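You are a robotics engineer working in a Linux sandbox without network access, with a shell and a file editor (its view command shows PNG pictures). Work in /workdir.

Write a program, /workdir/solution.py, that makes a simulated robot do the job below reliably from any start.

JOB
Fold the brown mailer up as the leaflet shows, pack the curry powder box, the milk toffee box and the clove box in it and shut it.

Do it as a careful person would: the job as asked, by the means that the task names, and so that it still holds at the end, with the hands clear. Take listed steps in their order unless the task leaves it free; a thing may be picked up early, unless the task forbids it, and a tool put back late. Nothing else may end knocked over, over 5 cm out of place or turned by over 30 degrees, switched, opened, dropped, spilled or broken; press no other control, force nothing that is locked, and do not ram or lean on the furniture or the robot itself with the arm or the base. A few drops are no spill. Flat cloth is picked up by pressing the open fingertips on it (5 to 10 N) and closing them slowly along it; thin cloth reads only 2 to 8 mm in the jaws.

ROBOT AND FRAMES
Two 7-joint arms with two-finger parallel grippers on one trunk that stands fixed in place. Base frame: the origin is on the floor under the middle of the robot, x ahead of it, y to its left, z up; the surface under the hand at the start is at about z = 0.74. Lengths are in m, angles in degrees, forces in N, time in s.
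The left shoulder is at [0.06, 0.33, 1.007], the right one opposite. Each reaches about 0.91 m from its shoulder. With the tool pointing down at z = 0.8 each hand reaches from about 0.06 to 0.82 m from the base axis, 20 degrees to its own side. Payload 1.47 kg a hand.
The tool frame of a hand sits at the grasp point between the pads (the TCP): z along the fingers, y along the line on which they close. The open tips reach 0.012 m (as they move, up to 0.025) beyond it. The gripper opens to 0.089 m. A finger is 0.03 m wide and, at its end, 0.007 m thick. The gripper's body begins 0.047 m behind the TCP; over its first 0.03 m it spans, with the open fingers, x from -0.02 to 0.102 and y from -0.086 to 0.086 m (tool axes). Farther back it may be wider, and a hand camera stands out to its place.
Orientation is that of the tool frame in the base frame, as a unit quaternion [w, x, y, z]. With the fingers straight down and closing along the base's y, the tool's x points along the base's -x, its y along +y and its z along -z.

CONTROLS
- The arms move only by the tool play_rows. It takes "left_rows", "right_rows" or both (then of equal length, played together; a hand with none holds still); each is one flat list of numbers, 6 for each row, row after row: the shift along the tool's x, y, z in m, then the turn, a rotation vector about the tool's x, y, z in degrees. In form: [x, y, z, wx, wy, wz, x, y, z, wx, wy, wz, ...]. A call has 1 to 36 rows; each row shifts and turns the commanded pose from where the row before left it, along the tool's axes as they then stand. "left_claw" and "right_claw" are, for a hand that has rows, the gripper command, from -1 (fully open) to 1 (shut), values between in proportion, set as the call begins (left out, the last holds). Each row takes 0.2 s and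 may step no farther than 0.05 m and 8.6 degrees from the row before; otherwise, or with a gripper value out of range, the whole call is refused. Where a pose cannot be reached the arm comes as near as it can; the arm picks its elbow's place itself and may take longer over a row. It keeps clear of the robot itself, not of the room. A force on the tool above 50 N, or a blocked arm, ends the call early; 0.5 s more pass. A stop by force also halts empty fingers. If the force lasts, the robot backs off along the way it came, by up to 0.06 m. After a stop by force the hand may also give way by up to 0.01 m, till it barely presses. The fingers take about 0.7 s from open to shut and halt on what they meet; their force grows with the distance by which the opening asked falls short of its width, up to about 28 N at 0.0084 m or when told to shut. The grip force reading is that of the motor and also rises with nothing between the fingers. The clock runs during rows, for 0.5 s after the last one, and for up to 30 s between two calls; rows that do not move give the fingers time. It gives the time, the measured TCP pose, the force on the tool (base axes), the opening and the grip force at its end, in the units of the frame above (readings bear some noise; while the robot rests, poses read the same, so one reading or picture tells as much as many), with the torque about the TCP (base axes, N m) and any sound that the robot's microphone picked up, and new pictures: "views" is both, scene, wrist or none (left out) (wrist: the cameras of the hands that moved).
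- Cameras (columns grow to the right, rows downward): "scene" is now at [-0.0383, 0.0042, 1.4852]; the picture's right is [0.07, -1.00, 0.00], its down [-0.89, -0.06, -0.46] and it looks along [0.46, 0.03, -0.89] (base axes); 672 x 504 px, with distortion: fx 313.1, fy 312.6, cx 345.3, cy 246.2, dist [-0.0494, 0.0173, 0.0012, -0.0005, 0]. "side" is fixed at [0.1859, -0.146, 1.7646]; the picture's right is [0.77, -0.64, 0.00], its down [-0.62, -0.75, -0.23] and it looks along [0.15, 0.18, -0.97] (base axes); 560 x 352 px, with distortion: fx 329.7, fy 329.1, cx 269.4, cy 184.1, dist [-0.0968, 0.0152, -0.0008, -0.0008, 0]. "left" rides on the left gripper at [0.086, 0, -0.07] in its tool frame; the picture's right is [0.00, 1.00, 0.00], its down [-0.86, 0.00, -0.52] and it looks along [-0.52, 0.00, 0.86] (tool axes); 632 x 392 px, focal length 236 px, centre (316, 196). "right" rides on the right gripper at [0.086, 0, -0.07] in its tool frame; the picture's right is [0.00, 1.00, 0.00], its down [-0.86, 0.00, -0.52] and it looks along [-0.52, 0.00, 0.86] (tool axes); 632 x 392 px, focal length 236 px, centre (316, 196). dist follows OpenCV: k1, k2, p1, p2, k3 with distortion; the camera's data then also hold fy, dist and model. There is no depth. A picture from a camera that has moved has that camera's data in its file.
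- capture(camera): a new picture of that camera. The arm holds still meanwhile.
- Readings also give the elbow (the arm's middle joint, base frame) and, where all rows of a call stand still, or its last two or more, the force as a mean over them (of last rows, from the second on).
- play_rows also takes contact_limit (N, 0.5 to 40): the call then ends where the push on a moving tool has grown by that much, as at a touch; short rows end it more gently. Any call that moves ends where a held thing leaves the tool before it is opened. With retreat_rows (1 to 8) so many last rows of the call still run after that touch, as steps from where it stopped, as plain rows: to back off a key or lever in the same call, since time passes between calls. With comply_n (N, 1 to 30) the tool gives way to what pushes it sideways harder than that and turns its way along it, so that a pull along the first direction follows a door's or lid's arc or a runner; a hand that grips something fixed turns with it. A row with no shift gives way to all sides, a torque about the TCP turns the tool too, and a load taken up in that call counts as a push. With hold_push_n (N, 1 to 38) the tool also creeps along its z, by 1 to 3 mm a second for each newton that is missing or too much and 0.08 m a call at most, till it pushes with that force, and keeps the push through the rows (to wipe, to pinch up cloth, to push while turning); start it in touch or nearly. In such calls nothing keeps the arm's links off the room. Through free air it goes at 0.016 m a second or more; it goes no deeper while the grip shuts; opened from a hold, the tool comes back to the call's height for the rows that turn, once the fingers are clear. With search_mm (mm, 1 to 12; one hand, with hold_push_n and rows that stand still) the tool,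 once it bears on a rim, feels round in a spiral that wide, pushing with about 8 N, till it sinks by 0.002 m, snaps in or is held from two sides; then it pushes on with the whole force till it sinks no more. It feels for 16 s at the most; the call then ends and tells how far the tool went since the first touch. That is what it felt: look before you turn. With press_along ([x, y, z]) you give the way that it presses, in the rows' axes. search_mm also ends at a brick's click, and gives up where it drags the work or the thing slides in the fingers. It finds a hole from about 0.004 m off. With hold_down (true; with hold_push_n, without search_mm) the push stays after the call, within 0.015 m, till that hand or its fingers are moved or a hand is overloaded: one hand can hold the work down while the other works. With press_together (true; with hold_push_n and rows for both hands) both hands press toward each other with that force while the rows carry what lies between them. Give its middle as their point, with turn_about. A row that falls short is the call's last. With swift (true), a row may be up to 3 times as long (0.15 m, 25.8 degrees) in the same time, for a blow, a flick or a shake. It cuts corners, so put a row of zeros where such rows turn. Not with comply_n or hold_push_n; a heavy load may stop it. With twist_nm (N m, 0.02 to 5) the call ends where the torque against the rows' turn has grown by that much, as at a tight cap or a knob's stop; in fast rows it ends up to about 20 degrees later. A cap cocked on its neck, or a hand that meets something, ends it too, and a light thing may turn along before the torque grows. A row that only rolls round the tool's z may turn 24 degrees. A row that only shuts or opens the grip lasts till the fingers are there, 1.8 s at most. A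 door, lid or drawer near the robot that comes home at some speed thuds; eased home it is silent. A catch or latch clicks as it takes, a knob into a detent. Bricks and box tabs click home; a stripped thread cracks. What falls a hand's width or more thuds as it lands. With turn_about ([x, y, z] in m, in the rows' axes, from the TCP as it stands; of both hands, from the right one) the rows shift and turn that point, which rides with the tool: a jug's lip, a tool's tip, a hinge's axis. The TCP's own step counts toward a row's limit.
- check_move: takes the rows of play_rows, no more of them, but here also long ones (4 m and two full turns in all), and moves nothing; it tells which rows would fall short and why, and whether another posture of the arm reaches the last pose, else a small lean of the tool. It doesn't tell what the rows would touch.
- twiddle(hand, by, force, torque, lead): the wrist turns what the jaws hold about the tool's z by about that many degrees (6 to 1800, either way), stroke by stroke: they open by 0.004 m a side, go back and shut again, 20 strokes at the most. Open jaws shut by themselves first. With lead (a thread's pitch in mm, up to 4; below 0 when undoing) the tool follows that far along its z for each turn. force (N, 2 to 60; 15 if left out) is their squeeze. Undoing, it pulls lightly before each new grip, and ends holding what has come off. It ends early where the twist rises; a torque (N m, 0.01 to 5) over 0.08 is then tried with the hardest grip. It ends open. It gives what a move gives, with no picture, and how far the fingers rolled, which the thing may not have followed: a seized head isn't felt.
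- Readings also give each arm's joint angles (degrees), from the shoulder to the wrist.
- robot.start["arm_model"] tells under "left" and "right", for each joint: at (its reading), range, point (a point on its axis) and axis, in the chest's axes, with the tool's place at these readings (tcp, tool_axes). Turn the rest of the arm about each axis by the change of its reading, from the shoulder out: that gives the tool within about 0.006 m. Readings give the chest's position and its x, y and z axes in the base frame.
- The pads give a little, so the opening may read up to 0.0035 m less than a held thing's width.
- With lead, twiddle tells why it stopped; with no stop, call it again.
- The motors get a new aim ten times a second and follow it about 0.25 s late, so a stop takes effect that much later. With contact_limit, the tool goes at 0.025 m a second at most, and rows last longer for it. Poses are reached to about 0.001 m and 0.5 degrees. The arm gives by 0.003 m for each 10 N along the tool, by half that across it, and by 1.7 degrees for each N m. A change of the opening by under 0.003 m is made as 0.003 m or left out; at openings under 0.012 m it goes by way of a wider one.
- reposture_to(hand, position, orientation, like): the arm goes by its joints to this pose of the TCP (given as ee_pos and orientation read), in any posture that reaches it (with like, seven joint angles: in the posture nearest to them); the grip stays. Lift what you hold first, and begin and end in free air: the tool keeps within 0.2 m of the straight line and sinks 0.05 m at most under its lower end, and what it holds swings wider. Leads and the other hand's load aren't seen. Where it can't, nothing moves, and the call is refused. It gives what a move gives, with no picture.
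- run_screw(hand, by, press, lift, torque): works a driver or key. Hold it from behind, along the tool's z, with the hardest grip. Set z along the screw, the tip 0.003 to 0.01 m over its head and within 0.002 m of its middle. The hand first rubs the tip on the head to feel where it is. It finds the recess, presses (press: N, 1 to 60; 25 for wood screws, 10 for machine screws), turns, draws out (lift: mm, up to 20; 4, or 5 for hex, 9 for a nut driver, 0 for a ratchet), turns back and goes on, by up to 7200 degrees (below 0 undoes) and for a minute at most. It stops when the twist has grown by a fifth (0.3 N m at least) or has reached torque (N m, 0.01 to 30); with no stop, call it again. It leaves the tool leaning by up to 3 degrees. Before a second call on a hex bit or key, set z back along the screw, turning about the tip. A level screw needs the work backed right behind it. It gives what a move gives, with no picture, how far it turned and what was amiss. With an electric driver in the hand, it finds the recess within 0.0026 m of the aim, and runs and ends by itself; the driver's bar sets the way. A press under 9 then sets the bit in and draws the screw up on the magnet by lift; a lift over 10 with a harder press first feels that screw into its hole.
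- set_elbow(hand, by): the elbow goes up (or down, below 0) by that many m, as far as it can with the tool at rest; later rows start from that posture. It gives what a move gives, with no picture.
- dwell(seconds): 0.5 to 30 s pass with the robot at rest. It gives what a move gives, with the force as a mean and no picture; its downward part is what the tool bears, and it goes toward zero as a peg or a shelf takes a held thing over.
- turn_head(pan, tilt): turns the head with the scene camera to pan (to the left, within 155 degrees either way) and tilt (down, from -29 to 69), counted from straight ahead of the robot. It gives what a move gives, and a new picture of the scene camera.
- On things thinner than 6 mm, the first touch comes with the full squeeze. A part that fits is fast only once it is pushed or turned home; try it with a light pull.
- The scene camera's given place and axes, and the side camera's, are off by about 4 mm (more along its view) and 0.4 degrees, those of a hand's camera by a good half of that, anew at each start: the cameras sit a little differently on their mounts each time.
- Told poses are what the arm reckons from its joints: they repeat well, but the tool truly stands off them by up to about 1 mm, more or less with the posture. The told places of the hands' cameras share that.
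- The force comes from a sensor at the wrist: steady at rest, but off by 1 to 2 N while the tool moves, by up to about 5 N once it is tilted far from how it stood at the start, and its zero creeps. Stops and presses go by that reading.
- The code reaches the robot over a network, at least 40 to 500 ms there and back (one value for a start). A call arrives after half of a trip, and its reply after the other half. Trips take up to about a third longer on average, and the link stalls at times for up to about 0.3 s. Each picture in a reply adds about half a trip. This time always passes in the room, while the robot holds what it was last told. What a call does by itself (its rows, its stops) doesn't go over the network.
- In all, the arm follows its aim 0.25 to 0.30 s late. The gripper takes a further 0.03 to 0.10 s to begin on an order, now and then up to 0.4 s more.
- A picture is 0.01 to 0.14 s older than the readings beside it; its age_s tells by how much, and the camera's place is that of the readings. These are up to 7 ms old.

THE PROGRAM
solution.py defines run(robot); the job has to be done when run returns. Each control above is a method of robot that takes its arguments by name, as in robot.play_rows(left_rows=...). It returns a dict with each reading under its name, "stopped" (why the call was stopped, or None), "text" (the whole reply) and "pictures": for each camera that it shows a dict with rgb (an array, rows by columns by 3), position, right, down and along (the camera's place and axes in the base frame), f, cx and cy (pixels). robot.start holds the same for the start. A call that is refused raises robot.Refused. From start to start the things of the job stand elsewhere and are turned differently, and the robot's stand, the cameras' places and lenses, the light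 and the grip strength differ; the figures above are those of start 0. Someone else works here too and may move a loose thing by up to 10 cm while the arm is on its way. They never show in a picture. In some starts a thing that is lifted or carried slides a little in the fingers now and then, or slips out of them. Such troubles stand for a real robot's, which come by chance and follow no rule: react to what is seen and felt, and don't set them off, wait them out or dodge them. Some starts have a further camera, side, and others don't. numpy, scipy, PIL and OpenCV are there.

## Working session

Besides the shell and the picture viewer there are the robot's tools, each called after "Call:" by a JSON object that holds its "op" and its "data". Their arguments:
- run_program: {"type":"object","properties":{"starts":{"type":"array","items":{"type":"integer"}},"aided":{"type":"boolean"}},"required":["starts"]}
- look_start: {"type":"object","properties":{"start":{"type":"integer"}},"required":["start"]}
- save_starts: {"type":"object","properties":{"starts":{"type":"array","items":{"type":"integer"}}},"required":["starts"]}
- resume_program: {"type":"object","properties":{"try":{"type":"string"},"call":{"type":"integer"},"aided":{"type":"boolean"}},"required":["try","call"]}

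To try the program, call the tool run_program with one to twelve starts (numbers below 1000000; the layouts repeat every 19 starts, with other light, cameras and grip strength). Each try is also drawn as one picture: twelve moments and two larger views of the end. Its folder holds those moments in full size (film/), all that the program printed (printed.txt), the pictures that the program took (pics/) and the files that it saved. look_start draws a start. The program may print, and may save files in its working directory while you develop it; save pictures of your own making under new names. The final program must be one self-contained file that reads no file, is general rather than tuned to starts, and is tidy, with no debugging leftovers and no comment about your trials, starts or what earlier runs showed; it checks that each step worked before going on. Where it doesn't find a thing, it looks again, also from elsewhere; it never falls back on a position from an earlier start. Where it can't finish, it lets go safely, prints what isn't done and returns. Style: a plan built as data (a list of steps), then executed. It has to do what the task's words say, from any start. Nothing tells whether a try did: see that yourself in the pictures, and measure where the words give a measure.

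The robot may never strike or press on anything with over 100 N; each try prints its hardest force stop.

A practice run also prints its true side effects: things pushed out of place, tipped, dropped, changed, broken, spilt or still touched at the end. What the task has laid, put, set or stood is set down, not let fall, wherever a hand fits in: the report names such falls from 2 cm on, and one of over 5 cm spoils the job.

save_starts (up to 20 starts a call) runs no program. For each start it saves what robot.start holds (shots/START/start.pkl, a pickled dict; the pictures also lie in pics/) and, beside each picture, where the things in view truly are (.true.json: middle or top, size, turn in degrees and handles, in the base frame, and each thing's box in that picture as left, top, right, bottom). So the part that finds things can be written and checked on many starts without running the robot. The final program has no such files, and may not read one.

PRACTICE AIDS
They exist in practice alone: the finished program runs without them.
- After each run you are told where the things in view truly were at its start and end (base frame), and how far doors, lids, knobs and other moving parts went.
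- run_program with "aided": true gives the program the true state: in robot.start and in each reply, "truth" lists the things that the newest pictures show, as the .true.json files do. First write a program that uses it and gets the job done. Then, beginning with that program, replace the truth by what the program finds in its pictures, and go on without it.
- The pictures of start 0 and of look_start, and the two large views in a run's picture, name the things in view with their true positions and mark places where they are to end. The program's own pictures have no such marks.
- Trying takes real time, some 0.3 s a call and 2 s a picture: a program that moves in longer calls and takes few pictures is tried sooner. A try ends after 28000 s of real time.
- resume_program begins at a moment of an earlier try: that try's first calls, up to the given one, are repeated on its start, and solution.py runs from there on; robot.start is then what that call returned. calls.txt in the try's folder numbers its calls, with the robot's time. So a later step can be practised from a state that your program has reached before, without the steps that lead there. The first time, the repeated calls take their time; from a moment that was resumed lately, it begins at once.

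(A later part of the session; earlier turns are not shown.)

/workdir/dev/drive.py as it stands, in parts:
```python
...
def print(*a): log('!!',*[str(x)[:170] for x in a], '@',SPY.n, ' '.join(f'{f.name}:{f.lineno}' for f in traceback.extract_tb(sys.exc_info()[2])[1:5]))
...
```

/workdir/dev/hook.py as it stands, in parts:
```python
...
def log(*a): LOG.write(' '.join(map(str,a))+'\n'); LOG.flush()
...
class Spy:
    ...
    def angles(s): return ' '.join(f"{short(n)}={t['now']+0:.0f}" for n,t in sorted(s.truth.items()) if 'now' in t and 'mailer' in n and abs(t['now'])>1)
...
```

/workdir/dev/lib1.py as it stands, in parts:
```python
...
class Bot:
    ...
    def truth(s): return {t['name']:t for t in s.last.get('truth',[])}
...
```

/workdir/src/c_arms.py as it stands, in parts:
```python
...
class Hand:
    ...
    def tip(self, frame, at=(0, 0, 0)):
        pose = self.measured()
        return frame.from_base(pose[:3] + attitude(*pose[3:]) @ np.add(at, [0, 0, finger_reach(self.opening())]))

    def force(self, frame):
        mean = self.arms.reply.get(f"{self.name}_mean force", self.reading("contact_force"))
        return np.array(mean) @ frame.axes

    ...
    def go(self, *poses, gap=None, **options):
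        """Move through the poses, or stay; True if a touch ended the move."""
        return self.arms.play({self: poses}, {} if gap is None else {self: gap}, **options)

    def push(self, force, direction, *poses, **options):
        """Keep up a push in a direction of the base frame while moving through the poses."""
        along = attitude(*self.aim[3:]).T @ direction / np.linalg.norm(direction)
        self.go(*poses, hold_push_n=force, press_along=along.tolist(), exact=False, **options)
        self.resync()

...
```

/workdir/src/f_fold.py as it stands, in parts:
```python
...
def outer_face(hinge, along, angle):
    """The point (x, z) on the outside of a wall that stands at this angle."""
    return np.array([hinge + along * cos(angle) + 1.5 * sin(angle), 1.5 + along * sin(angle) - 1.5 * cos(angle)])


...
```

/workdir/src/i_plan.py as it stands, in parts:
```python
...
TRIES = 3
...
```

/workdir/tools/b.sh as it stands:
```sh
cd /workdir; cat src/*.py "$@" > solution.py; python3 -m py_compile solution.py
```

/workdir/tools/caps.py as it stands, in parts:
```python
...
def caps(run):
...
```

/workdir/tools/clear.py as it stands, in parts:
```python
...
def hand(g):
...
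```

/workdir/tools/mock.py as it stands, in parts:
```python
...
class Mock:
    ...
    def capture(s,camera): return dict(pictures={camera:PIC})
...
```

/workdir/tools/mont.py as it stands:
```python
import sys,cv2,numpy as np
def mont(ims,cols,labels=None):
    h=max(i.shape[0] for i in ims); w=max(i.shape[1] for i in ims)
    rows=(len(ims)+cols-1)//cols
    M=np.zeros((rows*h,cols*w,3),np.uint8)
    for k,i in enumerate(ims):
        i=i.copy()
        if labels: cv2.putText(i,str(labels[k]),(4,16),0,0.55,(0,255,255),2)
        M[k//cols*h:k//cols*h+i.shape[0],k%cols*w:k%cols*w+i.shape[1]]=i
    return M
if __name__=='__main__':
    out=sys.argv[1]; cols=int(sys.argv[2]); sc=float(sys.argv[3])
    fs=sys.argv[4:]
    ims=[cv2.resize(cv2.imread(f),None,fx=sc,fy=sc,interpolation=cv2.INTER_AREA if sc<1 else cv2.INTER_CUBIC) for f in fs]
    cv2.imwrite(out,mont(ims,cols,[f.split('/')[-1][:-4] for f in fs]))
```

```bash
cd /workdir && cat tools/mock.py; head -c 700 tools/caps.py
```

```text
"""Dry run of the plan with a kinematic stand-in, to catch slips of the pen."""
import sys,os,pickle,zlib,glob; os.chdir('/workdir'); sys.path.insert(0,'tools')
exec(open('tools/caps.py').read())
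D=pickle.loads(zlib.decompress(open('runs/051_start9/state_01.z','rb').read())); S=pickle.load(open('shots/9/start.pkl','rb'))
PIC=[c for c in caps('049_start9') if c['cam']=='right'][-1]['p']
class Mock:
    class Refused(Exception): pass
    def __init__(s): s.start=dict(S); s.r=dict(S); s.n=0; s.rows=0
    def play_rows(s,**k):
        s.n+=1; r=s.r=dict(s.r); r['stopped']=None
        for h in('left','right'):
            if h+'_rows' not in k: continue
            rows=np.reshape(k[h+'_rows'],(-1,6)); assert 1<=len(rows)<=36 and np.linalg.norm(rows[:,:3],axis=1).max()<=.05 and np.linalg.norm(rows[:,3:],axis=1).max()<=8.6,(np.linalg.norm(rows[:,:3],axis=1).max(),np.linalg.norm(rows[:,3:],axis=1).max())
            p=np.array(r[h+'_ee_pos']); R=Rotation.from_quat(np.roll(r[h+'_orientation'],-1)); s.rows+=len(rows)
            for q in rows: p=p+R.apply(q[:3]); R=R*Rotation.from_rotvec(q[3:],degrees=True)
            r[h+'_ee_pos']=p; r[h+'_orientation']=np.roll(R.as_quat(),1)
            if h+'_claw' in k: r[h+'_finger_gap']=np.interp(k[h+'_claw'],[-1,0,.6,1],[88.9,44.5,17.5,0])/1000
        if k.get('contact_limit',9)<=3: r['stopped']='as much as'
        return r
    def dwell(s,**k): return s.r
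    set_elbow=dwell
    def capture(s,camera): return dict(pictures={camera:PIC})
def grasp(hand,least,most,*poses):
    hand.go(*poses,gap=0,rest=5); hand.arms.reply[hand.name+'_finger_gap']=(least+most)/2000
Job.locate=lambda s,h,d=():(s.view(h),0)
g=Job.gauge
def gauge(s,v,c): g(s,v,c); s.note(c[0])
Job.gauge=gauge
def mkbox(k):
    q=BOXES[k]; b=Body({"box":Panel(None,(0,0),0,mirrored([(-q.length/2,q.width/2),(q.length/2,q.width/2)]))},q.height,0); b.state=D['boxes'][k][0]; return b
find_box=lambda n,*a: mkbox(n)
box_colour=lambda n,v,m: np.ones(v.shape,bool)
ROWS=[]; _p=Arms.paths
def paths(goals,*a):
    r=_p(goals,*a); f=sys._getframe(1)
    while f.f_code.co_name in('play','go','push','bear_down','rise','release'): f=f.f_back
    for h,p in r.items(): ROWS.append((STEP,f.f_code.co_name,f.f_lineno,h.name,np.array(p),max(h.gap,h.opening()),dict(job.mailer.state)))
    return r
Arms.paths=staticmethod(paths)
robot=Mock(); job=Job(robot); job.mailer.state=D['state']|dict(x=390,y=170,yaw=0); job.table=Table.__new__(Table); T=job.table; T.__dict__=D['table']; T.grid=level_grid(T.grid,600,T.CELL); T.room={k:T.distances(np.unpackbits(v)[:len(T.grid)**2].reshape(len(T.grid),-1)>0) for k,v in T.room.items()}
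for s,(c,aim,gap) in D['hands'].items(): job.hands[s].camera.__dict__=c
for STEP,step in list(enumerate(PLAN))[1:]:
    n=robot.n; ok=carry_out(job,step); print(STEP,ok,robot.n-n,job.mailer.place,end='; ')
job.left.go(job.left.shifted(job.frame,0,0,-100)); job.let_go()
print(robot.n,robot.rows); pickle.dump(ROWS,open('/tmp/rows.pkl','wb'))
import sys,pickle,glob,os; sys.path.insert(0,'tools')
from mont import mont
exec(''.join(open(f).read() for f in sorted(glob.glob('src/*.py'))))
H=open('dev/hook.py').read(); exec(H[H.index('SHORT='):H.index('class Spy')])
np.set_printoptions(suppress=True,precision=1,linewidth=200)
def caps(run):
    run=glob.glob(f'runs/{run}*')[0]; out=[]
    P=sorted(glob.glob(run+'/pics/*.png')); C=sorted(glob.glob(run+'/cap_*.pkl'))
    for cam in('left','right','scene'):
        p=[f for f in P if f.endswith(cam+'.png')]; c=[f for f in C if f.endswith(cam+'.pkl')]
        import json
        pos=[np.array(json.load(open(f[:-3]+'json'))['position']) for f in p]; k=0
        for g in c:
            d=pi
```

```bash
cd /workdir && cat >dev/x4.py <<'E'
UNTIL=3; TRIES=1
_lift=lift_edge
def lift_edge(lever,y,length,force,angles):
    if length<100: return _lift(lever,y,length,force,angles)
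    m=[t for t in SPY.start['truth'] if t['name']=='brown mailer'][0]['centre']
    V={337:'A',341:'A',331:'C',327:'C',310:'D',395:'D',438:'E',424:'E'}; v=V[min(V,key=lambda k:abs(k-1000*m[0]))]
    SPY.capture(camera='scene'); log('VAR',v,SPY.angles())
    for before,angle in zip(angles,angles[1:]):
        x,z=lever.tip()[::2]+outer_face(0,length,angle)-outer_face(0,length,before)
        if v=='D': lever.hand.go(lever(x,y,z),step=4,rest=2,exact=False)
        else: lever.hand.push({'A':3.5,'C':np.interp(angle,[14,30],[3,4.5]),'E':3.5}[v],lever.inward,lever(x,y,z),step=8 if v=='E' else 2.9)
        SPY.capture(camera='scene'); t=lever.tip(); B=SPY.truth.get('brown mailer back wall',{}).get('now'); log('VAR',v,round(angle),t,lever.force(),SPY.angles())
E
sh tools/b.sh dev/hook.py dev/drive.py dev/x4.py
```

```text
(no output)
```

Call:
{"op": "run_program", "data": {"starts": [9,3,8,12,2,1,4,13], "aided": true}}

```text
start 9: the program ran to its end; ended at 285 s after 115 calls; force stops 0; side effects: none; picture: runs/054_start9/film.png
truly, at the start (base frame, m): brown mailer middle [0.337, 0.163, 0.741], turned -98.0 degrees; curry powder box middle [0.524, -0.062, 0.75], turned 18.0 degrees; brown mailer inside top [0.341, 0.162, 0.743], turned -98.0 degrees; milk toffee box middle [0.406, -0.136, 0.749], turned 9.0 degrees; clove box middle [0.547, -0.166, 0.749], turned -154.0 degrees; brown mailer back wall middle [0.423, 0.151, 0.741], turned to -0.0 degrees (shut 90.0, open 0.0); brown mailer left back ear middle [0.438, 0.267, 0.741], turned to 0.0 degrees (shut 90.0, open 0.0); brown mailer lid middle [0.508, 0.139, 0.741], turned to -0.0 degrees (shut 90.0, open 0.0); brown mailer left lid wing middle [0.523, 0.245, 0.741], turned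 to 0.0 degrees (shut 90.0, open 0.0); brown mailer left outer wall middle [0.354, 0.288, 0.741], turned to -0.0 degrees (shut 90.0, open 0.0); brown mailer right inner wall middle [0.311, -0.029, 0.741], turned to 0.0 degrees (shut 90.0, open 0.0); brown mailer right back ear middle [0.406, 0.035, 0.741], turned to 0.0 degrees (shut 90.0, open 0.0); brown mailer right lid wing middle [0.494, 0.033, 0.741], turned to 0.0 degrees (shut 90.0, open 0.0); cup lid middle [0.485, -0.322, 0.746], turned 90.0 degrees; brown mailer right wall top middle [0.315, 0.004, 0.741], turned to 0.0 degrees (shut 90.0, open 0.0); brown mailer left wall top middle [0.358, 0.321, 0.741], turned to 0.0 degrees (shut 90.0, open 0.0)
truly, at the end (base frame, m): brown mailer middle [0.294, 0.179, 0.742], turned -100.0 degrees; curry powder box middle [0.524, -0.062, 0.75], turned 18.0 degrees; brown mailer inside top [0.298, 0.178, 0.743], turned -100.0 degrees; milk toffee box middle [0.406, -0.136, 0.749], turned 9.0 degrees; clove box middle [0.547, -0.166, 0.749], turned -154.0 degrees; brown mailer left lid wing middle [0.369, 0.273, 0.858], turned to 0.0 degrees (shut 90.0, open 0.0); brown mailer right lid wing middle [0.33, 0.063, 0.858], turned to 0.0 degrees (shut 90.0, open 0.0); brown mailer tuck flap middle [0.342, 0.17, 0.938], turned to 1.3 degrees (shut 90.0, open 0.0); brown mailer lid middle [0.35, 0.168, 0.857], turned to 10.4 degrees (shut 90.0, open 0.0); brown mailer right front ear middle [0.213, 0.074, 0.77], turned to -1.0 degrees (shut 90.0, open 0.0); brown mailer left front ear middle [0.255, 0.305, 0.77], turned to -1.0 degrees (shut 90.0, open 0.0); brown mailer left back ear middle [0.375, 0.283, 0.77], turned to -5.4 degrees (shut 90.0, open 0.0); brown mailer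 right back ear middle [0.333, 0.052, 0.77], turned to -5.4 degrees (shut 90.0, open 0.0); brown mailer left wall top middle [0.323, 0.336, 0.742], turned to -0.0 degrees (shut 90.0, open 0.0); brown mailer right wall top middle [0.264, 0.021, 0.742], turned to -0.6 degrees (shut 90.0, open 0.0); brown mailer left outer wall middle [0.317, 0.303, 0.742], turned to 0.0 degrees (shut 90.0, open 0.0)
truly, parts that move: brown mailer back wall turns from 90 (shut) to 0 (open) degrees: -0 at the start, -0 to 145.1 on the way, 84.8 at the end; brown mailer left back ear turns from 90 (shut) to 0 (open) degrees: 0 at the start, -19.4 to 0.1 on the way, -5.4 at the end; brown mailer lid turns from 90 (shut) to 0 (open) degrees: -0 at the start, -0.1 to 23.6 on the way, 10.4 at the end; brown mailer left lid wing turns from 90 (shut) to 0 (open) degrees: 0 at the start, 0 to 0 on the way, 0 at the end; brown mailer left outer wall turns from 90 (shut) to 0 (open) degrees: -0 at the start, -0 to 0.7 on the way, 0 at the end; brown mailer right inner wall turns from 90 (shut) to 0 (open) degrees: 0 at the start, 0 to 1.4 on the way, 0.6 at the end; brown mailer right back ear turns from 90 (shut) to 0 (open) degrees: 0 at the start, -19.4 to 0 on the way, -5.4 at the end; brown mailer right lid wing turns from 90 (shut) to 0 (open) degrees: 0 at the start, 0 to 0 on the way, 0 at the end

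start 3: the program ran to its end; ended at 290 s after 115 calls; force stops 0; side effects: none; picture: runs/054_start3/film.png
truly, at the start (base frame, m): brown mailer middle [0.341, 0.214, 0.741], turned -70.0 degrees; curry powder box middle [0.281, -0.033, 0.75], turned -108.0 degrees; brown mailer inside top [0.345, 0.215, 0.743], turned -70.0 degrees; milk toffee box middle [0.473, -0.087, 0.749], turned 85.0 degrees; clove box middle [0.355, -0.175, 0.749], turned 33.0 degrees; brown mailer right inner wall middle [0.407, 0.032, 0.741], turned to 0.0 degrees (shut 90.0, open 0.0); brown mailer back wall middle [0.423, 0.243, 0.741], turned to -0.0 degrees (shut 90.0, open 0.0); brown mailer right wall top middle [0.396, 0.063, 0.741], turned to 0.0 degrees (shut 90.0, open 0.0); brown mailer right back ear middle [0.462, 0.132, 0.741], turned to 0.0 degrees (shut 90.0, open 0.0); cup lid middle [0.485, -0.322, 0.746], turned 90.0 degrees; brown mailer lid middle [0.504, 0.272, 0.741], turned to -0.0 degrees (shut 90.0, open 0.0); brown mailer right outer wall middle [0.384, 0.095, 0.741], turned to -0.0 degrees (shut 90.0, open 0.0); cup lid middle [0.567, -0.3, 0.746], turned 90.0 degrees; brown mailer right lid wing middle [0.54, 0.172, 0.741], turned to 0.0 degrees (shut 90.0, open 0.0); brown mailer left back ear middle [0.382, 0.353, 0.741], turned to 0.0 degrees (shut 90.0, open 0.0); brown mailer front wall middle [0.26, 0.185, 0.741], turned to 0.0 degrees (shut 90.0, open 0.0)
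truly, at the end (base frame, m): brown mailer middle [0.28, 0.255, 0.742], turned -89.0 degrees; curry powder box middle [0.281, -0.034, 0.75], turned -108.0 degrees; brown mailer inside top [0.284, 0.255, 0.743], turned -89.0 degrees; milk toffee box middle [0.473, -0.087, 0.749], turned 85.0 degrees; clove box middle [0.355, -0.175, 0.749], turned 33.0 degrees; brown mailer left lid wing middle [0.33, 0.363, 0.857], turned to 0.0 degrees (shut 90.0, open 0.0); brown mailer right lid wing middle [0.332, 0.149, 0.857], turned to 0.1 degrees (shut 90.0, open 0.0); brown mailer tuck flap middle [0.317, 0.256, 0.937], turned to 1.2 degrees (shut 90.0, open 0.0); brown mailer lid middle [0.331, 0.256, 0.857], turned to 12.9 degrees (shut 90.0, open 0.0); brown mailer right front ear middle [0.218, 0.137, 0.77], turned to -5.7 degrees (shut 90.0, open 0.0); brown mailer left front ear middle [0.216, 0.372, 0.77], turned to -5.7 degrees (shut 90.0, open 0.0); brown mailer left back ear middle [0.341, 0.373, 0.77], turned to -8.6 degrees (shut 90.0, open 0.0); brown mailer right back ear middle [0.343, 0.139, 0.77], turned to -8.6 degrees (shut 90.0, open 0.0); brown mailer right wall top middle [0.281, 0.095, 0.742], turned to -0.8 degrees (shut 90.0, open 0.0); brown mailer left wall top middle [0.278, 0.416, 0.742], turned to -0.0 degrees (shut 90.0, open 0.0); brown mailer right outer wall middle [0.281, 0.129, 0.742], turned to 0.1 degrees (shut 90.0, open 0.0)
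truly, parts that move: brown mailer right inner wall turns from 90 (shut) to 0 (open) degrees: 0 at the start, 0 to 1.6 on the way, 0.7 at the end; brown mailer back wall turns from 90 (shut) to 0 (open) degrees: -0 at the start, -0.1 to 146.4 on the way, 86.5 at the end; brown mailer right wall top turns from 90 (shut) to 0 (open) degrees: 0 at the start, -1 to 0.2 on the way, -0.8 at the end; brown mailer right back ear turns from 90 (shut) to 0 (open) degrees: 0 at the start, -23.3 to 0.1 on the way, -8.6 at the end; brown mailer lid turns from 90 (shut) to 0 (open) degrees: -0 at the start, -0.1 to 30.5 on the way, 12.9 at the end; brown mailer right outer wall turns from 90 (shut) to 0 (open) degrees: -0 at the start, -2.1 to 0.5 on the way, 0.1 at the end; brown mailer right lid wing turns from 90 (shut) to 0 (open) degrees: 0 at the start, 0 to 0.1 on the way, 0.1 at the end; brown mailer left back ear turns from 90 (shut) to 0 (open) degrees: 0 at the start, -23.3 to 0.1 on the way, -8.6 at the end

start 8: the program ran to its end; ended at 280 s after 115 calls; force stops 0; side effects: none; picture: runs/054_start8/film.png
truly, at the start (base frame, m): brown mailer middle [0.331, 0.185, 0.741], turned -84.0 degrees; curry powder box middle [0.589, -0.056, 0.75], turned -118.0 degrees; brown mailer inside top [0.335, 0.186, 0.743], turned -84.0 degrees; milk toffee box middle [0.369, -0.068, 0.749], turned -158.0 degrees; clove box middle [0.468, -0.082, 0.749], turned 108.0 degrees; brown mailer back wall middle [0.418, 0.194, 0.741], turned to -0.0 degrees (shut 90.0, open 0.0); brown mailer lid middle [0.503, 0.202, 0.741], turned to -0.0 degrees (shut 90.0, open 0.0); brown mailer left back ear middle [0.405, 0.311, 0.741], turned to 0.0 degrees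 (shut 90.0, open 0.0); brown mailer left lid wing middle [0.493, 0.309, 0.741], turned to 0.0 degrees (shut 90.0, open 0.0); brown mailer left outer wall middle [0.319, 0.311, 0.741], turned to -0.0 degrees (shut 90.0, open 0.0); brown mailer tuck flap middle [0.584, 0.21, 0.741], turned to -0.0 degrees (shut 90.0, open 0.0); brown mailer left wall top middle [0.316, 0.345, 0.741], turned to 0.0 degrees (shut 90.0, open 0.0); brown mailer right back ear middle [0.428, 0.077, 0.741], turned to 0.0 degrees (shut 90.0, open 0.0); brown mailer right lid wing middle [0.514, 0.096, 0.741], turned to 0.0 degrees (shut 90.0, open 0.0); brown mailer left inner wall middle [0.312, 0.378, 0.741], turned to 0.0 degrees (shut 90.0, open 0.0); brown mailer front wall middle [0.245, 0.177, 0.741], turned to -0.0 degrees (shut 90.0, open 0.0)
truly, at the end (base frame, m): brown mailer middle [0.331, 0.21, 0.742], turned -88.0 degrees; curry powder box middle [0.589, -0.056, 0.75], turned -118.0 degrees; brown mailer inside top [0.335, 0.21, 0.743], turned -88.0 degrees; milk toffee box middle [0.369, -0.07, 0.749], turned -159.0 degrees; clove box middle [0.468, -0.082, 0.749], turned 108.0 degrees; brown mailer left lid wing middle [0.395, 0.319, 0.858], turned to 0.0 degrees (shut 90.0, open 0.0); brown mailer right lid wing middle [0.401, 0.105, 0.858], turned to 0.0 degrees (shut 90.0, open 0.0); brown mailer tuck flap middle [0.404, 0.212, 0.938], turned to 1.3 degrees (shut 90.0, open 0.0); brown mailer lid middle [0.398, 0.212, 0.857], turned to 0.7 degrees (shut 90.0, open 0.0); brown mailer right front ear middle [0.272, 0.09, 0.77], turned to -5.3 degrees (shut 90.0, open 0.0); brown mailer left front ear middle [0.265, 0.325, 0.77], turned to -5.3 degrees (shut 90.0, open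 0.0); brown mailer left back ear middle [0.39, 0.329, 0.77], turned to -7.8 degrees (shut 90.0, open 0.0); brown mailer right back ear middle [0.397, 0.094, 0.77], turned to -7.8 degrees (shut 90.0, open 0.0); brown mailer left wall top middle [0.326, 0.37, 0.742], turned to -0.0 degrees (shut 90.0, open 0.0); brown mailer right wall top middle [0.336, 0.049, 0.742], turned to -0.9 degrees (shut 90.0, open 0.0); brown mailer left outer wall middle [0.327, 0.336, 0.742], turned to 0.0 degrees (shut 90.0, open 0.0)
truly, parts that move: brown mailer back wall turns from 90 (shut) to 0 (open) degrees: -0 at the start, -0.1 to 146.5 on the way, 84.4 at the end; brown mailer lid turns from 90 (shut) to 0 (open) degrees: -0 at the start, -0.1 to 14.1 on the way, 0.7 at the end; brown mailer left back ear turns from 90 (shut) to 0 (open) degrees: 0 at the start, -23 to 0.1 on the way, -7.8 at the end; brown mailer left lid wing turns from 90 (shut) to 0 (open) degrees: 0 at the start, 0 to 0 on the way, 0 at the end; brown mailer left outer wall turns from 90 (shut) to 0 (open) degrees: -0 at the start, -0 to 0.7 on the way, 0 at the end; brown mailer tuck flap turns from 90 (shut) to 0 (open) degrees: -0 at the start, -0 to 4.5 on the way, 1.3 at the end; brown mailer left wall top turns from 90 (shut) to 0 (open) degrees: 0 at the start, 0 to 0 on the way, -0 at the end; brown mailer right back ear turns from 90 (shut) to 0 (open) degrees: 0 at the start, -23 to 0 on the way, -7.8 at the end

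start 12: the program ran to its end; ended at 225 s after 104 calls; force stops 0; side effects: none; picture: runs/054_start12/film.png
truly, at the start (base frame, m): brown mailer middle [0.327, 0.093, 0.741], turned -85.0 degrees; curry powder box middle [0.603, -0.201, 0.75], turned 54.0 degrees; brown mailer inside top [0.331, 0.093, 0.743], turned -85.0 degrees; milk toffee box middle [0.497, -0.158, 0.749], turned 41.0 degrees; clove box middle [0.366, -0.199, 0.749], turned 42.0 degrees; brown mailer back wall middle [0.414, 0.101, 0.741], turned to -0.0 degrees (shut 90.0, open 0.0); brown mailer lid middle [0.499, 0.109, 0.741], turned to -0.0 degrees (shut 90.0, open 0.0); brown mailer left lid wing middle [0.49, 0.215, 0.741], turned to 0.0 degrees (shut 90.0, open 0.0); brown mailer left back ear middle [0.402, 0.218, 0.741], turned to 0.0 degrees (shut 90.0, open 0.0); brown mailer tuck flap middle [0.58, 0.117, 0.741], turned to -0.0 degrees (shut 90.0, open 0.0); brown mailer right lid wing middle [0.51, 0.002, 0.741], turned to 0.0 degrees (shut 90.0, open 0.0); brown mailer right back ear middle [0.424, -0.016, 0.741], turned to 0.0 degrees (shut 90.0, open 0.0); brown mailer left outer wall middle [0.315, 0.219, 0.741], turned to -0.0 degrees (shut 90.0, open 0.0); cup lid middle [0.535, -0.372, 0.746], turned 90.0 degrees; brown mailer left wall top middle [0.312, 0.252, 0.741], turned to 0.0 degrees (shut 90.0, open 0.0); brown mailer right outer wall middle [0.339, -0.033, 0.741], turned to -0.0 degrees (shut 90.0, open 0.0)
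truly, at the end (base frame, m): brown mailer middle [0.425, 0.223, 0.742], turned -69.0 degrees; curry powder box middle [0.603, -0.201, 0.75], turned 54.0 degrees; brown mailer inside top [0.429, 0.224, 0.743], turned -69.0 degrees; milk toffee box middle [0.497, -0.158, 0.749], turned 41.0 degrees; clove box middle [0.366, -0.199, 0.749], turned 42.0 degrees; brown mailer right front ear middle [0.412, 0.091, 0.77], turned to -1.2 degrees (shut 90.0, open 0.0); brown mailer right wall top middle [0.484, 0.073, 0.742], turned to -0.8 degrees (shut 90.0, open 0.0); brown mailer right outer wall middle [0.471, 0.105, 0.742], turned to 0.0 degrees (shut 90.0, open 0.0); brown mailer right inner wall middle [0.496, 0.042, 0.742], turned to 0.8 degrees (shut 90.0, open 0.0); brown mailer front wall middle [0.369, 0.201, 0.772], turned to 83.1 degrees (shut 90.0, open 0.0); brown mailer right back ear middle [0.548, 0.145, 0.742], turned to 0.4 degrees (shut 90.0, open 0.0); brown mailer left front ear middle [0.326, 0.31, 0.77], turned to -1.2 degrees (shut 90.0, open 0.0); brown mailer back wall middle [0.506, 0.255, 0.742], turned to -0.0 degrees (shut 90.0, open 0.0); brown mailer left wall top middle [0.367, 0.372, 0.742], turned to -0.0 degrees (shut 90.0, open 0.0); brown mailer left outer wall middle [0.379, 0.341, 0.742], turned to 0.0 degrees (shut 90.0, open 0.0); brown mailer left inner wall middle [0.355, 0.403, 0.742], turned to -0.0 degrees (shut 90.0, open 0.0)
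truly, parts that move: brown mailer back wall turns from 90 (shut) to 0 (open) degrees: -0 at the start, -0.1 to 4.5 on the way, -0 at the end; brown mailer lid turns from 90 (shut) to 0 (open) degrees: -0 at the start, -0.1 to -0 on the way, 0 at the end; brown mailer left lid wing turns from 90 (shut) to 0 (open) degrees: 0 at the start, 0 to 0.2 on the way, 0.2 at the end; brown mailer left back ear turns from 90 (shut) to 0 (open) degrees: 0 at the start, 0 to 0.1 on the way, 0.1 at the end; brown mailer tuck flap turns from 90 (shut) to 0 (open) degrees: -0 at the start, -0 to -0 on the way, -0 at the end; brown mailer right lid wing turns from 90 (shut) to 0 (open) degrees: 0 at the start, 0 to 0.3 on the way, 0.3 at the end; brown mailer right back ear turns from 90 (shut) to 0 (open) degrees: 0 at the start, 0 to 0.4 on the way, 0.4 at the end; brown mailer left outer wall turns from 90 (shut) to 0 (open) degrees: -0 at the start, -0 to 0.8 on the way, 0 at the end

start 2: the program ran to its end; ended at 268 s after 119 calls; force stops 1, the hardest at 50 N; side effects: none; picture: runs/054_start2/film.png
truly, at the start (base frame, m): brown mailer middle [0.31, 0.188, 0.741], turned -72.0 degrees; curry powder box middle [0.281, -0.125, 0.75], turned -23.0 degrees; brown mailer inside top [0.314, 0.189, 0.743], turned -72.0 degrees; milk toffee box middle [0.381, -0.119, 0.749], turned -111.0 degrees; clove box middle [0.472, -0.105, 0.749], turned 95.0 degrees; cup lid middle [0.567, -0.3, 0.746], turned 90.0 degrees; brown mailer tuck flap middle [0.551, 0.268, 0.741], turned to -0.0 degrees (shut 90.0, open 0.0); cup lid middle [0.485, -0.322, 0.746], turned 90.0 degrees; brown mailer lid middle [0.473, 0.243, 0.741], turned to -0.0 degrees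 (shut 90.0, open 0.0); cup lid middle [0.481, -0.404, 0.746], turned 90.0 degrees; brown mailer left lid wing middle [0.44, 0.344, 0.741], turned to 0.0 degrees (shut 90.0, open 0.0); box cover middle [0.65, -0.452, 0.767], turned 90.0 degrees; brown mailer right lid wing middle [0.508, 0.141, 0.741], turned to 0.0 degrees (shut 90.0, open 0.0); brown mailer back wall middle [0.392, 0.216, 0.741], turned to -0.0 degrees (shut 90.0, open 0.0); press spindle middle [0.495, 0.505, 0.789], turned 0.0 degrees; cup lid middle [0.485, -0.485, 0.746], turned 90.0 degrees
truly, at the end (base frame, m): brown mailer middle [0.316, 0.238, 0.742], turned -101.0 degrees; curry powder box middle [0.281, -0.125, 0.75], turned -23.0 degrees; brown mailer inside top [0.32, 0.238, 0.743], turned -101.0 degrees; milk toffee box middle [0.381, -0.119, 0.749], turned -111.0 degrees; clove box middle [0.472, -0.105, 0.749], turned 95.0 degrees; brown mailer right lid wing middle [0.378, 0.118, 0.845], turned to 0.0 degrees (shut 90.0, open 0.0); brown mailer tuck flap middle [0.384, 0.225, 0.925], turned to 0.1 degrees (shut 90.0, open 0.0); brown mailer right front ear middle [0.233, 0.135, 0.77], turned to -7.1 degrees (shut 90.0, open 0.0); brown mailer left lid wing middle [0.418, 0.328, 0.845], turned to 0.0 degrees (shut 90.0, open 0.0); brown mailer lid middle [0.398, 0.223, 0.844], turned to 47.2 degrees (shut 90.0, open 0.0); brown mailer right back ear middle [0.367, 0.109, 0.765], turned to 0.0 degrees (shut 90.0, open 0.0); brown mailer right wall top middle [0.286, 0.081, 0.742], turned to -0.3 degrees (shut 90.0, open 0.0); brown mailer right outer wall middle [0.292, 0.114, 0.742], turned to 0.0 degrees (shut 90.0, open 0.0); brown mailer right inner wall middle [0.28, 0.048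, 0.741], turned to 0.3 degrees (shut 90.0, open 0.0); brown mailer front wall middle [0.258, 0.25, 0.772], turned to 84.0 degrees (shut 90.0, open 0.0); brown mailer back wall middle [0.39, 0.224, 0.766], turned to 53.1 degrees (shut 90.0, open 0.0)
truly, parts that move: brown mailer tuck flap turns from 90 (shut) to 0 (open) degrees: -0 at the start, -0 to 5.2 on the way, 0.1 at the end; brown mailer lid turns from 90 (shut) to 0 (open) degrees: -0 at the start, -0.1 to 88.5 on the way, 47.2 at the end; brown mailer left lid wing turns from 90 (shut) to 0 (open) degrees: 0 at the start, 0 to 0.1 on the way, 0 at the end; brown mailer right lid wing turns from 90 (shut) to 0 (open) degrees: 0 at the start, 0 to 0 on the way, 0 at the end; brown mailer back wall turns from 90 (shut) to 0 (open) degrees: -0 at the start, -0.1 to 98.4 on the way, 53.1 at the end; brown mailer left inner wall turns from 90 (shut) to 0 (open) degrees: 0 at the start, 0 to 0 on the way, -0 at the end; brown mailer right inner wall turns from 90 (shut) to 0 (open) degrees: 0 at the start, 0 to 1.4 on the way, 0.3 at the end; brown mailer left wall top turns from 90 (shut) to 0 (open) degrees: 0 at the start, 0 to 0 on the way, -0 at the end

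start 1: the program ran to its end; ended at 256 s after 115 calls; force stops 0; side effects: none; picture: runs/054_start1/film.png
truly, at the start (base frame, m): brown mailer middle [0.395, 0.163, 0.741], turned -125.0 degrees; curry powder box middle [0.577, -0.196, 0.75], turned -175.0 degrees; brown mailer inside top [0.398, 0.161, 0.743], turned -125.0 degrees; milk toffee box middle [0.464, -0.135, 0.749], turned 69.0 degrees; clove box middle [0.366, -0.2, 0.749], turned 35.0 degrees; cup lid middle [0.567, -0.35, 0.746], turned 90.0 degrees; cup lid middle [0.485, -0.372, 0.746], turned 90.0 degrees; brown mailer right lid wing middle [0.477, -0.023, 0.741], turned to 0.0 degrees (shut 90.0, open 0.0); cup lid middle [0.481, -0.454, 0.746], turned 90.0 degrees; brown mailer back wall middle [0.467, 0.113, 0.741], turned to -0.0 degrees (shut 90.0, open 0.0); brown mailer left outer wall middle [0.467, 0.267, 0.741], turned to -0.0 degrees (shut 90.0, open 0.0); brown mailer left back ear middle [0.532, 0.211, 0.741], turned to 0.0 degrees (shut 90.0, open 0.0); brown mailer front wall middle [0.324, 0.212, 0.741], turned to 0.0 degrees (shut 90.0, open 0.0); brown mailer left wall top middle [0.486, 0.295, 0.741], turned to 0.0 degrees (shut 90.0, open 0.0); brown mailer left front ear middle [0.391, 0.308, 0.741], turned to -0.0 degrees (shut 90.0, open 0.0); brown mailer tuck flap middle [0.604, 0.019, 0.741], turned to -0.0 degrees (shut 90.0, open 0.0)
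truly, at the end (base frame, m): brown mailer middle [0.287, 0.209, 0.741], turned -93.0 degrees; curry powder box middle [0.577, -0.196, 0.75], turned -175.0 degrees; brown mailer inside top [0.291, 0.209, 0.743], turned -93.0 degrees; milk toffee box middle [0.464, -0.135, 0.749], turned 69.0 degrees; clove box middle [0.366, -0.2, 0.749], turned 35.0 degrees; brown mailer left lid wing middle [0.355, 0.312, 0.858], turned to 0.1 degrees (shut 90.0, open 0.0); brown mailer right lid wing middle [0.342, 0.098, 0.858], turned to 0.3 degrees (shut 90.0, open 0.0); brown mailer tuck flap middle [0.347, 0.205, 0.939], turned to 1.3 degrees (shut 90.0, open 0.0); brown mailer lid middle [0.348, 0.205, 0.857], turned to 5.7 degrees (shut 90.0, open 0.0); brown mailer left front ear middle [0.234, 0.33, 0.77], turned to -1.1 degrees (shut 90.0, open 0.0); brown mailer right front ear middle [0.22, 0.095, 0.77], turned to -1.1 degrees (shut 90.0, open 0.0); brown mailer left back ear middle [0.356, 0.322, 0.77], turned to -7.3 degrees (shut 90.0, open 0.0); brown mailer right back ear middle [0.343, 0.088, 0.77], turned to -7.3 degrees (shut 90.0, open 0.0); brown mailer left wall top middle [0.297, 0.369, 0.742], turned to -0.0 degrees (shut 90.0, open 0.0); brown mailer left outer wall middle [0.295, 0.335, 0.742], turned to 0.0 degrees (shut 90.0, open 0.0); brown mailer right wall top middle [0.278, 0.049, 0.742], turned to -0.6 degrees (shut 90.0, open 0.0)
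truly, parts that move: brown mailer right lid wing turns from 90 (shut) to 0 (open) degrees: 0 at the start, 0 to 0.4 on the way, 0.3 at the end; brown mailer back wall turns from 90 (shut) to 0 (open) degrees: -0 at the start, -0.1 to 146.2 on the way, 85 at the end; brown mailer left outer wall turns from 90 (shut) to 0 (open) degrees: -0 at the start, -0 to 0.7 on the way, 0 at the end; brown mailer left back ear turns from 90 (shut) to 0 (open) degrees: 0 at the start, -22.4 to 0.1 on the way, -7.3 at the end; brown mailer front wall turns from 90 (shut) to 0 (open) degrees: 0 at the start, 0 to 141.6 on the way, 82.9 at the end; brown mailer left wall top turns from 90 (shut) to 0 (open) degrees: 0 at the start, 0 to 0 on the way, -0 at the end; brown mailer left front ear turns from 90 (shut) to 0 (open) degrees: -0 at the start, -13.9 to -0 on the way, -1.1 at the end; brown mailer tuck flap turns from 90 (shut) to 0 (open) degrees: -0 at the start, -0 to 4.9 on the way, 1.3 at the end

start 4: the program ran to its end; ended at 281 s after 116 calls; force stops 0; side effects: none; picture: runs/054_start4/film.png
truly, at the start (base frame, m): brown mailer middle [0.438, 0.212, 0.741], turned -113.0 degrees; curry powder box middle [0.377, -0.115, 0.75], turned -113.0 degrees; brown mailer inside top [0.442, 0.21, 0.743], turned -113.0 degrees; milk toffee box middle [0.469, -0.125, 0.749], turned -71.0 degrees; clove box middle [0.556, -0.093, 0.749], turned 137.0 degrees; brown mailer front wall middle [0.358, 0.245, 0.741], turned to 0.0 degrees (shut 90.0, open 0.0); brown mailer back wall middle [0.518, 0.178, 0.741], turned to -0.0 degrees (shut 90.0, open 0.0); brown mailer right front ear middle [0.314, 0.136, 0.741], turned to -0.0 degrees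 (shut 90.0, open 0.0); brown mailer left front ear middle [0.404, 0.353, 0.741], turned to -0.0 degrees (shut 90.0, open 0.0); brown mailer right outer wall middle [0.389, 0.095, 0.741], turned to -0.0 degrees (shut 90.0, open 0.0); brown mailer left outer wall middle [0.487, 0.329, 0.741], turned to -0.0 degrees (shut 90.0, open 0.0); brown mailer right wall top middle [0.376, 0.064, 0.741], turned to 0.0 degrees (shut 90.0, open 0.0); brown mailer left wall top middle [0.5, 0.36, 0.741], turned to 0.0 degrees (shut 90.0, open 0.0); brown mailer right back ear middle [0.472, 0.07, 0.741], turned to 0.0 degrees (shut 90.0, open 0.0); brown mailer left back ear middle [0.562, 0.287, 0.741], turned to 0.0 degrees (shut 90.0, open 0.0); brown mailer right inner wall middle [0.363, 0.033, 0.741], turned to 0.0 degrees (shut 90.0, open 0.0)
truly, at the end (base frame, m): brown mailer middle [0.374, 0.177, 0.745], turned -89.0 degrees; curry powder box middle [0.377, -0.115, 0.75], turned -113.0 degrees; brown mailer inside top [0.378, 0.177, 0.746], turned -89.0 degrees; milk toffee box middle [0.469, -0.125, 0.749], turned -71.0 degrees; clove box middle [0.556, -0.093, 0.749], turned 137.0 degrees; brown mailer right front ear middle [0.318, 0.059, 0.778], turned to -1.1 degrees (shut 90.0, open 0.0); brown mailer left front ear middle [0.312, 0.293, 0.778], turned to -1.1 degrees (shut 90.0, open 0.0); brown mailer right wall top middle [0.378, 0.017, 0.745], turned to -0.7 degrees (shut 90.0, open 0.0); brown mailer right outer wall middle [0.377, 0.051, 0.745], turned to 0.1 degrees (shut 90.0, open 0.0); brown mailer left wall top middle [0.37, 0.338, 0.746], turned to -0.0 degrees (shut 90.0, open 0.0); brown mailer left outer wall middle [0.371, 0.304, 0.745], turned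 to 0.3 degrees (shut 90.0, open 0.0); brown mailer right inner wall middle [0.378, -0.016, 0.745], turned to 0.6 degrees (shut 90.0, open 0.0); brown mailer left inner wall middle [0.369, 0.371, 0.746], turned to -0.0 degrees (shut 90.0, open 0.0); brown mailer front wall middle [0.316, 0.176, 0.779], turned to 82.9 degrees (shut 90.0, open 0.0); brown mailer left back ear middle [0.456, 0.297, 0.742], turned to 0.1 degrees (shut 90.0, open 0.0); brown mailer right back ear middle [0.462, 0.062, 0.742], turned to 0.4 degrees (shut 90.0, open 0.0)
truly, parts that move: brown mailer front wall turns from 90 (shut) to 0 (open) degrees: 0 at the start, 0 to 141.4 on the way, 82.9 at the end; brown mailer back wall turns from 90 (shut) to 0 (open) degrees: -0 at the start, -0.1 to 20.2 on the way, 4.4 at the end; brown mailer right front ear turns from 90 (shut) to 0 (open) degrees: -0 at the start, -13.5 to -0 on the way, -1.1 at the end; brown mailer left front ear turns from 90 (shut) to 0 (open) degrees: -0 at the start, -13.5 to -0 on the way, -1.1 at the end; brown mailer right outer wall turns from 90 (shut) to 0 (open) degrees: -0 at the start, -1.9 to 0.4 on the way, 0.1 at the end; brown mailer left outer wall turns from 90 (shut) to 0 (open) degrees: -0 at the start, -0 to 0.7 on the way, 0.3 at the end; brown mailer right wall top turns from 90 (shut) to 0 (open) degrees: 0 at the start, -1.1 to 0 on the way, -0.7 at the end; brown mailer left wall top turns from 90 (shut) to 0 (open) degrees: 0 at the start, 0 to 0 on the way, -0 at the end

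start 13: the program ran to its end; ended at 272 s after 115 calls; force stops 0; side effects: none; picture: runs/054_start13/film.png
truly, at the start (base frame, m): brown mailer middle [0.424, 0.164, 0.741], turned -80.0 degrees; curry powder box middle [0.578, -0.007, 0.75], turned 5.0 degrees; brown mailer inside top [0.428, 0.165, 0.743], turned -80.0 degrees; milk toffee box middle [0.361, -0.134, 0.749], turned 53.0 degrees; clove box middle [0.615, -0.179, 0.749], turned 134.0 degrees; brown mailer left outer wall middle [0.402, 0.288, 0.741], turned to -0.0 degrees (shut 90.0, open 0.0); brown mailer left front ear middle [0.319, 0.264, 0.741], turned to -0.0 degrees (shut 90.0, open 0.0); brown mailer front wall middle [0.339, 0.148, 0.741], turned to 0.0 degrees (shut 90.0, open 0.0); brown mailer left wall top middle [0.395, 0.322, 0.741], turned to 0.0 degrees (shut 90.0, open 0.0); brown mailer left back ear middle [0.487, 0.295, 0.741], turned to 0.0 degrees (shut 90.0, open 0.0); brown mailer back wall middle [0.51, 0.18, 0.741], turned to -0.0 degrees (shut 90.0, open 0.0); brown mailer left inner wall middle [0.389, 0.354, 0.741], turned to 0.0 degrees (shut 90.0, open 0.0); brown mailer right inner wall middle [0.459, -0.027, 0.741], turned to 0.0 degrees (shut 90.0, open 0.0); brown mailer right wall top middle [0.453, 0.006, 0.741], turned to 0.0 degrees (shut 90.0, open 0.0); brown mailer right outer wall middle [0.447, 0.04, 0.741], turned to -0.0 degrees (shut 90.0, open 0.0); brown mailer left lid wing middle [0.575, 0.3, 0.741], turned to 0.0 degrees (shut 90.0, open 0.0)
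truly, at the end (base frame, m): brown mailer middle [0.337, 0.171, 0.741], turned -88.0 degrees; curry powder box middle [0.578, -0.007, 0.75], turned 5.0 degrees; brown mailer inside top [0.341, 0.171, 0.743], turned -88.0 degrees; milk toffee box middle [0.361, -0.134, 0.749], turned 53.0 degrees; clove box middle [0.615, -0.179, 0.749], turned 134.0 degrees; brown mailer left lid wing middle [0.389, 0.28, 0.858], turned to 0.0 degrees (shut 90.0, open 0.0); brown mailer right lid wing middle [0.395, 0.066, 0.858], turned to 0.1 degrees (shut 90.0, open 0.0); brown mailer tuck flap middle [0.383, 0.172, 0.938], turned to 1.3 degrees (shut 90.0, open 0.0); brown mailer lid middle [0.392, 0.173, 0.857], turned to 10.7 degrees (shut 90.0, open 0.0); brown mailer right front ear middle [0.278, 0.052, 0.77], turned to -7.6 degrees (shut 90.0, open 0.0); brown mailer left front ear middle [0.271, 0.286, 0.77], turned to -7.6 degrees (shut 90.0, open 0.0); brown mailer left back ear middle [0.396, 0.29, 0.77], turned to -8.0 degrees (shut 90.0, open 0.0); brown mailer right back ear middle [0.403, 0.056, 0.77], turned to -8.0 degrees (shut 90.0, open 0.0); brown mailer left wall top middle [0.333, 0.331, 0.742], turned to -0.0 degrees (shut 90.0, open 0.0); brown mailer right wall top middle [0.342, 0.011, 0.742], turned to -0.8 degrees (shut 90.0, open 0.0); brown mailer left outer wall middle [0.334, 0.298, 0.742], turned to 0.0 degrees (shut 90.0, open 0.0)
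truly, parts that move: brown mailer left outer wall turns from 90 (shut) to 0 (open) degrees: -0 at the start, -0 to 0.8 on the way, 0 at the end; brown mailer left front ear turns from 90 (shut) to 0 (open) degrees: -0 at the start, -19.8 to -0 on the way, -7.6 at the end; brown mailer front wall turns from 90 (shut) to 0 (open) degrees: 0 at the start, 0 to 143.6 on the way, 83.9 at the end; brown mailer left wall top turns from 90 (shut) to 0 (open) degrees: 0 at the start, 0 to 0 on the way, -0 at the end; brown mailer left back ear turns from 90 (shut) to 0 (open) degrees: 0 at the start, -23 to 0.1 on the way, -8 at the end; brown mailer back wall turns from 90 (shut) to 0 (open) degrees: -0 at the start, -0.1 to 146.3 on the way, 85.6 at the end; brown mailer left inner wall turns from 90 (shut) to 0 (open) degrees: 0 at the start, 0 to 0 on the way, -0 at the end; brown mailer right inner wall turns from 90 (shut) to 0 (open) degrees: 0 at the start, 0 to 1.7 on the way, 0.7 at the end
```

```bash
cd /workdir && for s in 9 3 8 12 2 1 4 13; do echo "# $s $(grep -h PLACE runs/054_start$s/log.txt | tail -1 | cut -c9-120)"; grep -h "^VAR\|^!!" runs/054_start$s/log.txt | sed -E 's/ (F|[lr][A-Z][A-Za-z]*)=[-0-9]+//g; s/\[ */[/g; s/ +/ /g' | cut -c1-130 | sed -E 's/VAR (.) ([0-9]+) \[([-0-9.]+) [-0-9.]+ ([-0-9.]+) ?\] \[([-0-9.]+) [-0-9.]+ ([-0-9.]+) ?\]/\2:(\3,\4|\5,\6)/' | tr '\n' ';' | cut -c1-520; echo; done
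```

```text
# 9  [340.4 156.9  -5.1] -> [300.4 172.9 -12. ] crowding [0.] [12.2] depth [106.6]
VAR A Lid=2;7:(277.3,3.1|3.,-0.2) Lid=3;15:(272.3,33.4|3.4,0.2) Lid=7 T=2;22:(264.5,61.6|1.9,0.) Lid=10 T=3;30:(253.9,87.8|1.9,-0.4) B=15 Lid=13 T=4;37:(241.2,113.2|2.2,0.1) B=22 Lid=14 T=4;45:(226.7,135.6|2.5,0.4) B=29 Lid=13 T=4;

# 3  [346.1 212.8  21.8] -> [282.1 252.8   0. ] crowding [0.5] [12.2] depth [88.2]
VAR A Lid=3;7:(278.1,3.6|3.4,-0.2) Lid=3;15:(272.9,32.9|3.1,0.) Lid=7 T=2;22:(265.5,61.3|1.2,-0.7) Lid=10 T=3;30:(255.,87.5|1.7,-0.5) B=16 Lid=13 T=4;37:(242.5,113.1|1.3,-0.7) B=22 Lid=13 T=4;45:(227.8,135.3|1.8,-0.2) B=29 Lid=13 T=4;

# 8  [336.7 182.6   7.7] -> [336.7 206.6   0. ] crowding [0.] [1.] depth [92.2]
VAR C Lid=4;7:(276.5,4.1|2.8,-0.3) Lid=4;15:(271.6,33.4|0.9,-0.8) Lid=7 T=2;22:(262.8,62.|1.9,-0.6) Lid=11 T=3;30:(250.9,88.3|1.8,-0.5) B=17 Lid=14 T=4;37:(236.3,114.|2.1,-0.3) B=24 Lid=14 T=4;45:(219.5,135.9|1.4,-0.6) B=31 Lid=14 T=4;

# 12  [334.4  90.1   8.5] -> [446.4 250.1  24. ] crowding [325.5] [19936.] depth [-154.7]
!! making room to raise the back wall: the right hand did not get where it was sent @ 63 make_room:996 go:447 play:572;!! raise the back wall: stopped in row 3 (left hand): the force on the tool changed by as much as was asked; the commanded pose no;

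# 2  [313.3 186.5  20.5] -> [321.3 234.5 -12. ] crowding [0.] [1.] depth [126.3]
VAR D Lid=2;7:(278.7,2.9|3.2,0.) Lid=2;15:(274.3,32.5|5.,0.4) Lid=7 T=2;22:(265.8,61.1|3.8,0.3) Lid=11 T=3;30:(253.2,88.1|3.5,0.2) Lid=14 T=5;37:(236.5,113.6|2.9,0.4) B=19 Lid=20 T=5;45:(216.5,136.5|2.2,0.3) B=23 Lid=25 T=5;!! raise the back wall: stopped in row 17 (left hand): the force on the tool passed its limit at 50 N (the readings are from after;

# 1  [395.9 159.2 -32.7] -> [291.9 207.2  -4. ] crowding [0.] [1.] depth [96.3]
VAR D B=4 Lid=4;7:(277.5,3.6|2.8,0.1) B=4 Lid=4;15:(271.3,32.4|2.8,-0.1) B=9 Lid=8 T=2;22:(260.8,60.9|3.2,0.1) B=13 Lid=12 T=4;30:(246.5,88.7|3.1,0.6) B=19 Lid=15 T=5;37:(230.7,112.4|2.3,0.3) B=25 Lid=17 T=5;45:(211.3,134.6|1.8,0.4) B=32 Lid=17 T=5;

# 4  [442.7 208.9 -19.9] -> [378.7 176.9   0. ] crowding [0.] [0.] depth [83.]
VAR E B=3 Lid=3;7:(277.,3.|2.7,-0.4) Lid=3;15:(272.3,31.2|1.9,-0.7) Lid=7 T=2;22:(264.8,60.2|1.1,-0.9) B=12 Lid=10 T=3;30:(256.3,87.5|2.5,-0.4) B=15 Lid=13 T=4;37:(245.5,112.|2.1,-0.7) B=20 Lid=13 T=4;45:(232.1,133.6|0.1,-0.4) B=4 Lid=-1;

# 13  [430.3 161.1  12.9] -> [342.3 169.1   0. ] crowding [0.] [0.] depth [94.1]
VAR E Lid=4;7:(275.7,3.9|4.,-0.4) Lid=4;15:(270.1,32.4|1.1,-0.8) Lid=8 T=2;22:(262.2,61.3|1.,-1.1) B=13 Lid=11 T=3;30:(252.4,88.4|1.5,-1.) B=17 Lid=13 T=4;37:(241.2,112.9|1.2,-1.) B=22 Lid=13 T=4;45:(228.2,135.7|1.8,-0.2) B=28 Lid=13 T=4;
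```

```bash
cd /workdir && tail -c 900 tools/caps.py; cat tools/mont.py; cat >/tmp/k.py <<'E'
exec(open('tools/caps.py').read())
ims=[]
for run in('053_start1','053_start4','051_start9'):
    C=[c for c in caps(run) if 'box_inside' in c['who']]
    print(run,[(c['n'],c['who']) for c in C] if C and 'n' in C[0] else C[0].keys())
    for c in C[:3]: ims.append(cv2.resize(c['p']['rgb'][40:280,160:480,::-1],None,fx=1.4,fy=1.4))
while len(ims)%3: ims.append(ims[0]*0)
cv2.imwrite('pics/a.png',np.vstack([np.hstack(ims[i:i+3]) for i in range(0,len(ims),3)]))
E
python3 /tmp/k.py
```

```text
   if k>=len(p): break
            d['p']['rgb']=cv2.imread(p[k])[...,::-1].copy(); d['cam']=cam; d['n']=int(g.split('cap_')[1][:3]); d['file']=p[k]; out.append(d); k+=1
    return sorted(out,key=lambda d:d['n'])
def rect(view,rgb,fr,u0,u1,v0,v1,s,z=2.9):
    U,V=np.meshgrid(np.arange(u1,u0,-s),np.arange(v1,v0,-s),indexing='ij')
    q=view.project(fr.to_base(np.stack([U,V,U*0+z],-1))).astype(np.float32)
    return cv2.remap(rgb[...,::-1].copy(),q[...,0],q[...,1],cv2.INTER_CUBIC)
def overlay(view,rgb,body,sc=2,colour=None):
    im=cv2.resize(rgb[...,::-1].copy(),None,fx=sc,fy=sc,interpolation=cv2.INTER_CUBIC)
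    _,_,px,n=view.contour(body)
    if not len(px): return im
    miss,ok=view.edges(*(colour or View.card_colour)(view),px,n,2)
    for p,m,o in zip(px,miss,ok): cv2.circle(im,tuple(np.round((p+.5)*sc-.5).astype(int)),1,(0,255,0) if o and abs(m)<1.2 else (0,0,255),-1)
    return im
import sys,cv2,numpy as np
def mont(ims,cols,labels=None):
    h=max(i.shape[0] for i in ims); w=max(i.shape[1] for i in ims)
    rows=(len(ims)+cols-1)//cols
    M=np.zeros((rows*h,cols*w,3),np.uint8)
    for k,i in enumerate(ims):
        i=i.copy()
        if labels: cv2.putText(i,str(labels[k]),(4,16),0,0.55,(0,255,255),2)
        M[k//cols*h:k//cols*h+i.shape[0],k%cols*w:k%cols*w+i.shape[1]]=i
    return M
if __name__=='__main__':
    out=sys.argv[1]; cols=int(sys.argv[2]); sc=float(sys.argv[3])
    fs=sys.argv[4:]
    ims=[cv2.resize(cv2.imread(f),None,fx=sc,fy=sc,interpolation=cv2.INTER_AREA if sc<1 else cv2.INTER_CUBIC) for f in fs]
    cv2.imwrite(out,mont(ims,cols,[f.split('/')[-1][:-4] for f in fs]))Traceback (most recent call last):
  File "/tmp/k.py", line 5, in <module>
    print(run,[(c['n'],c['who']) for c in C] if C and 'n' in C[0] else C[0].keys())
                                                                       ~^^^
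IndexError: list index out of range
```

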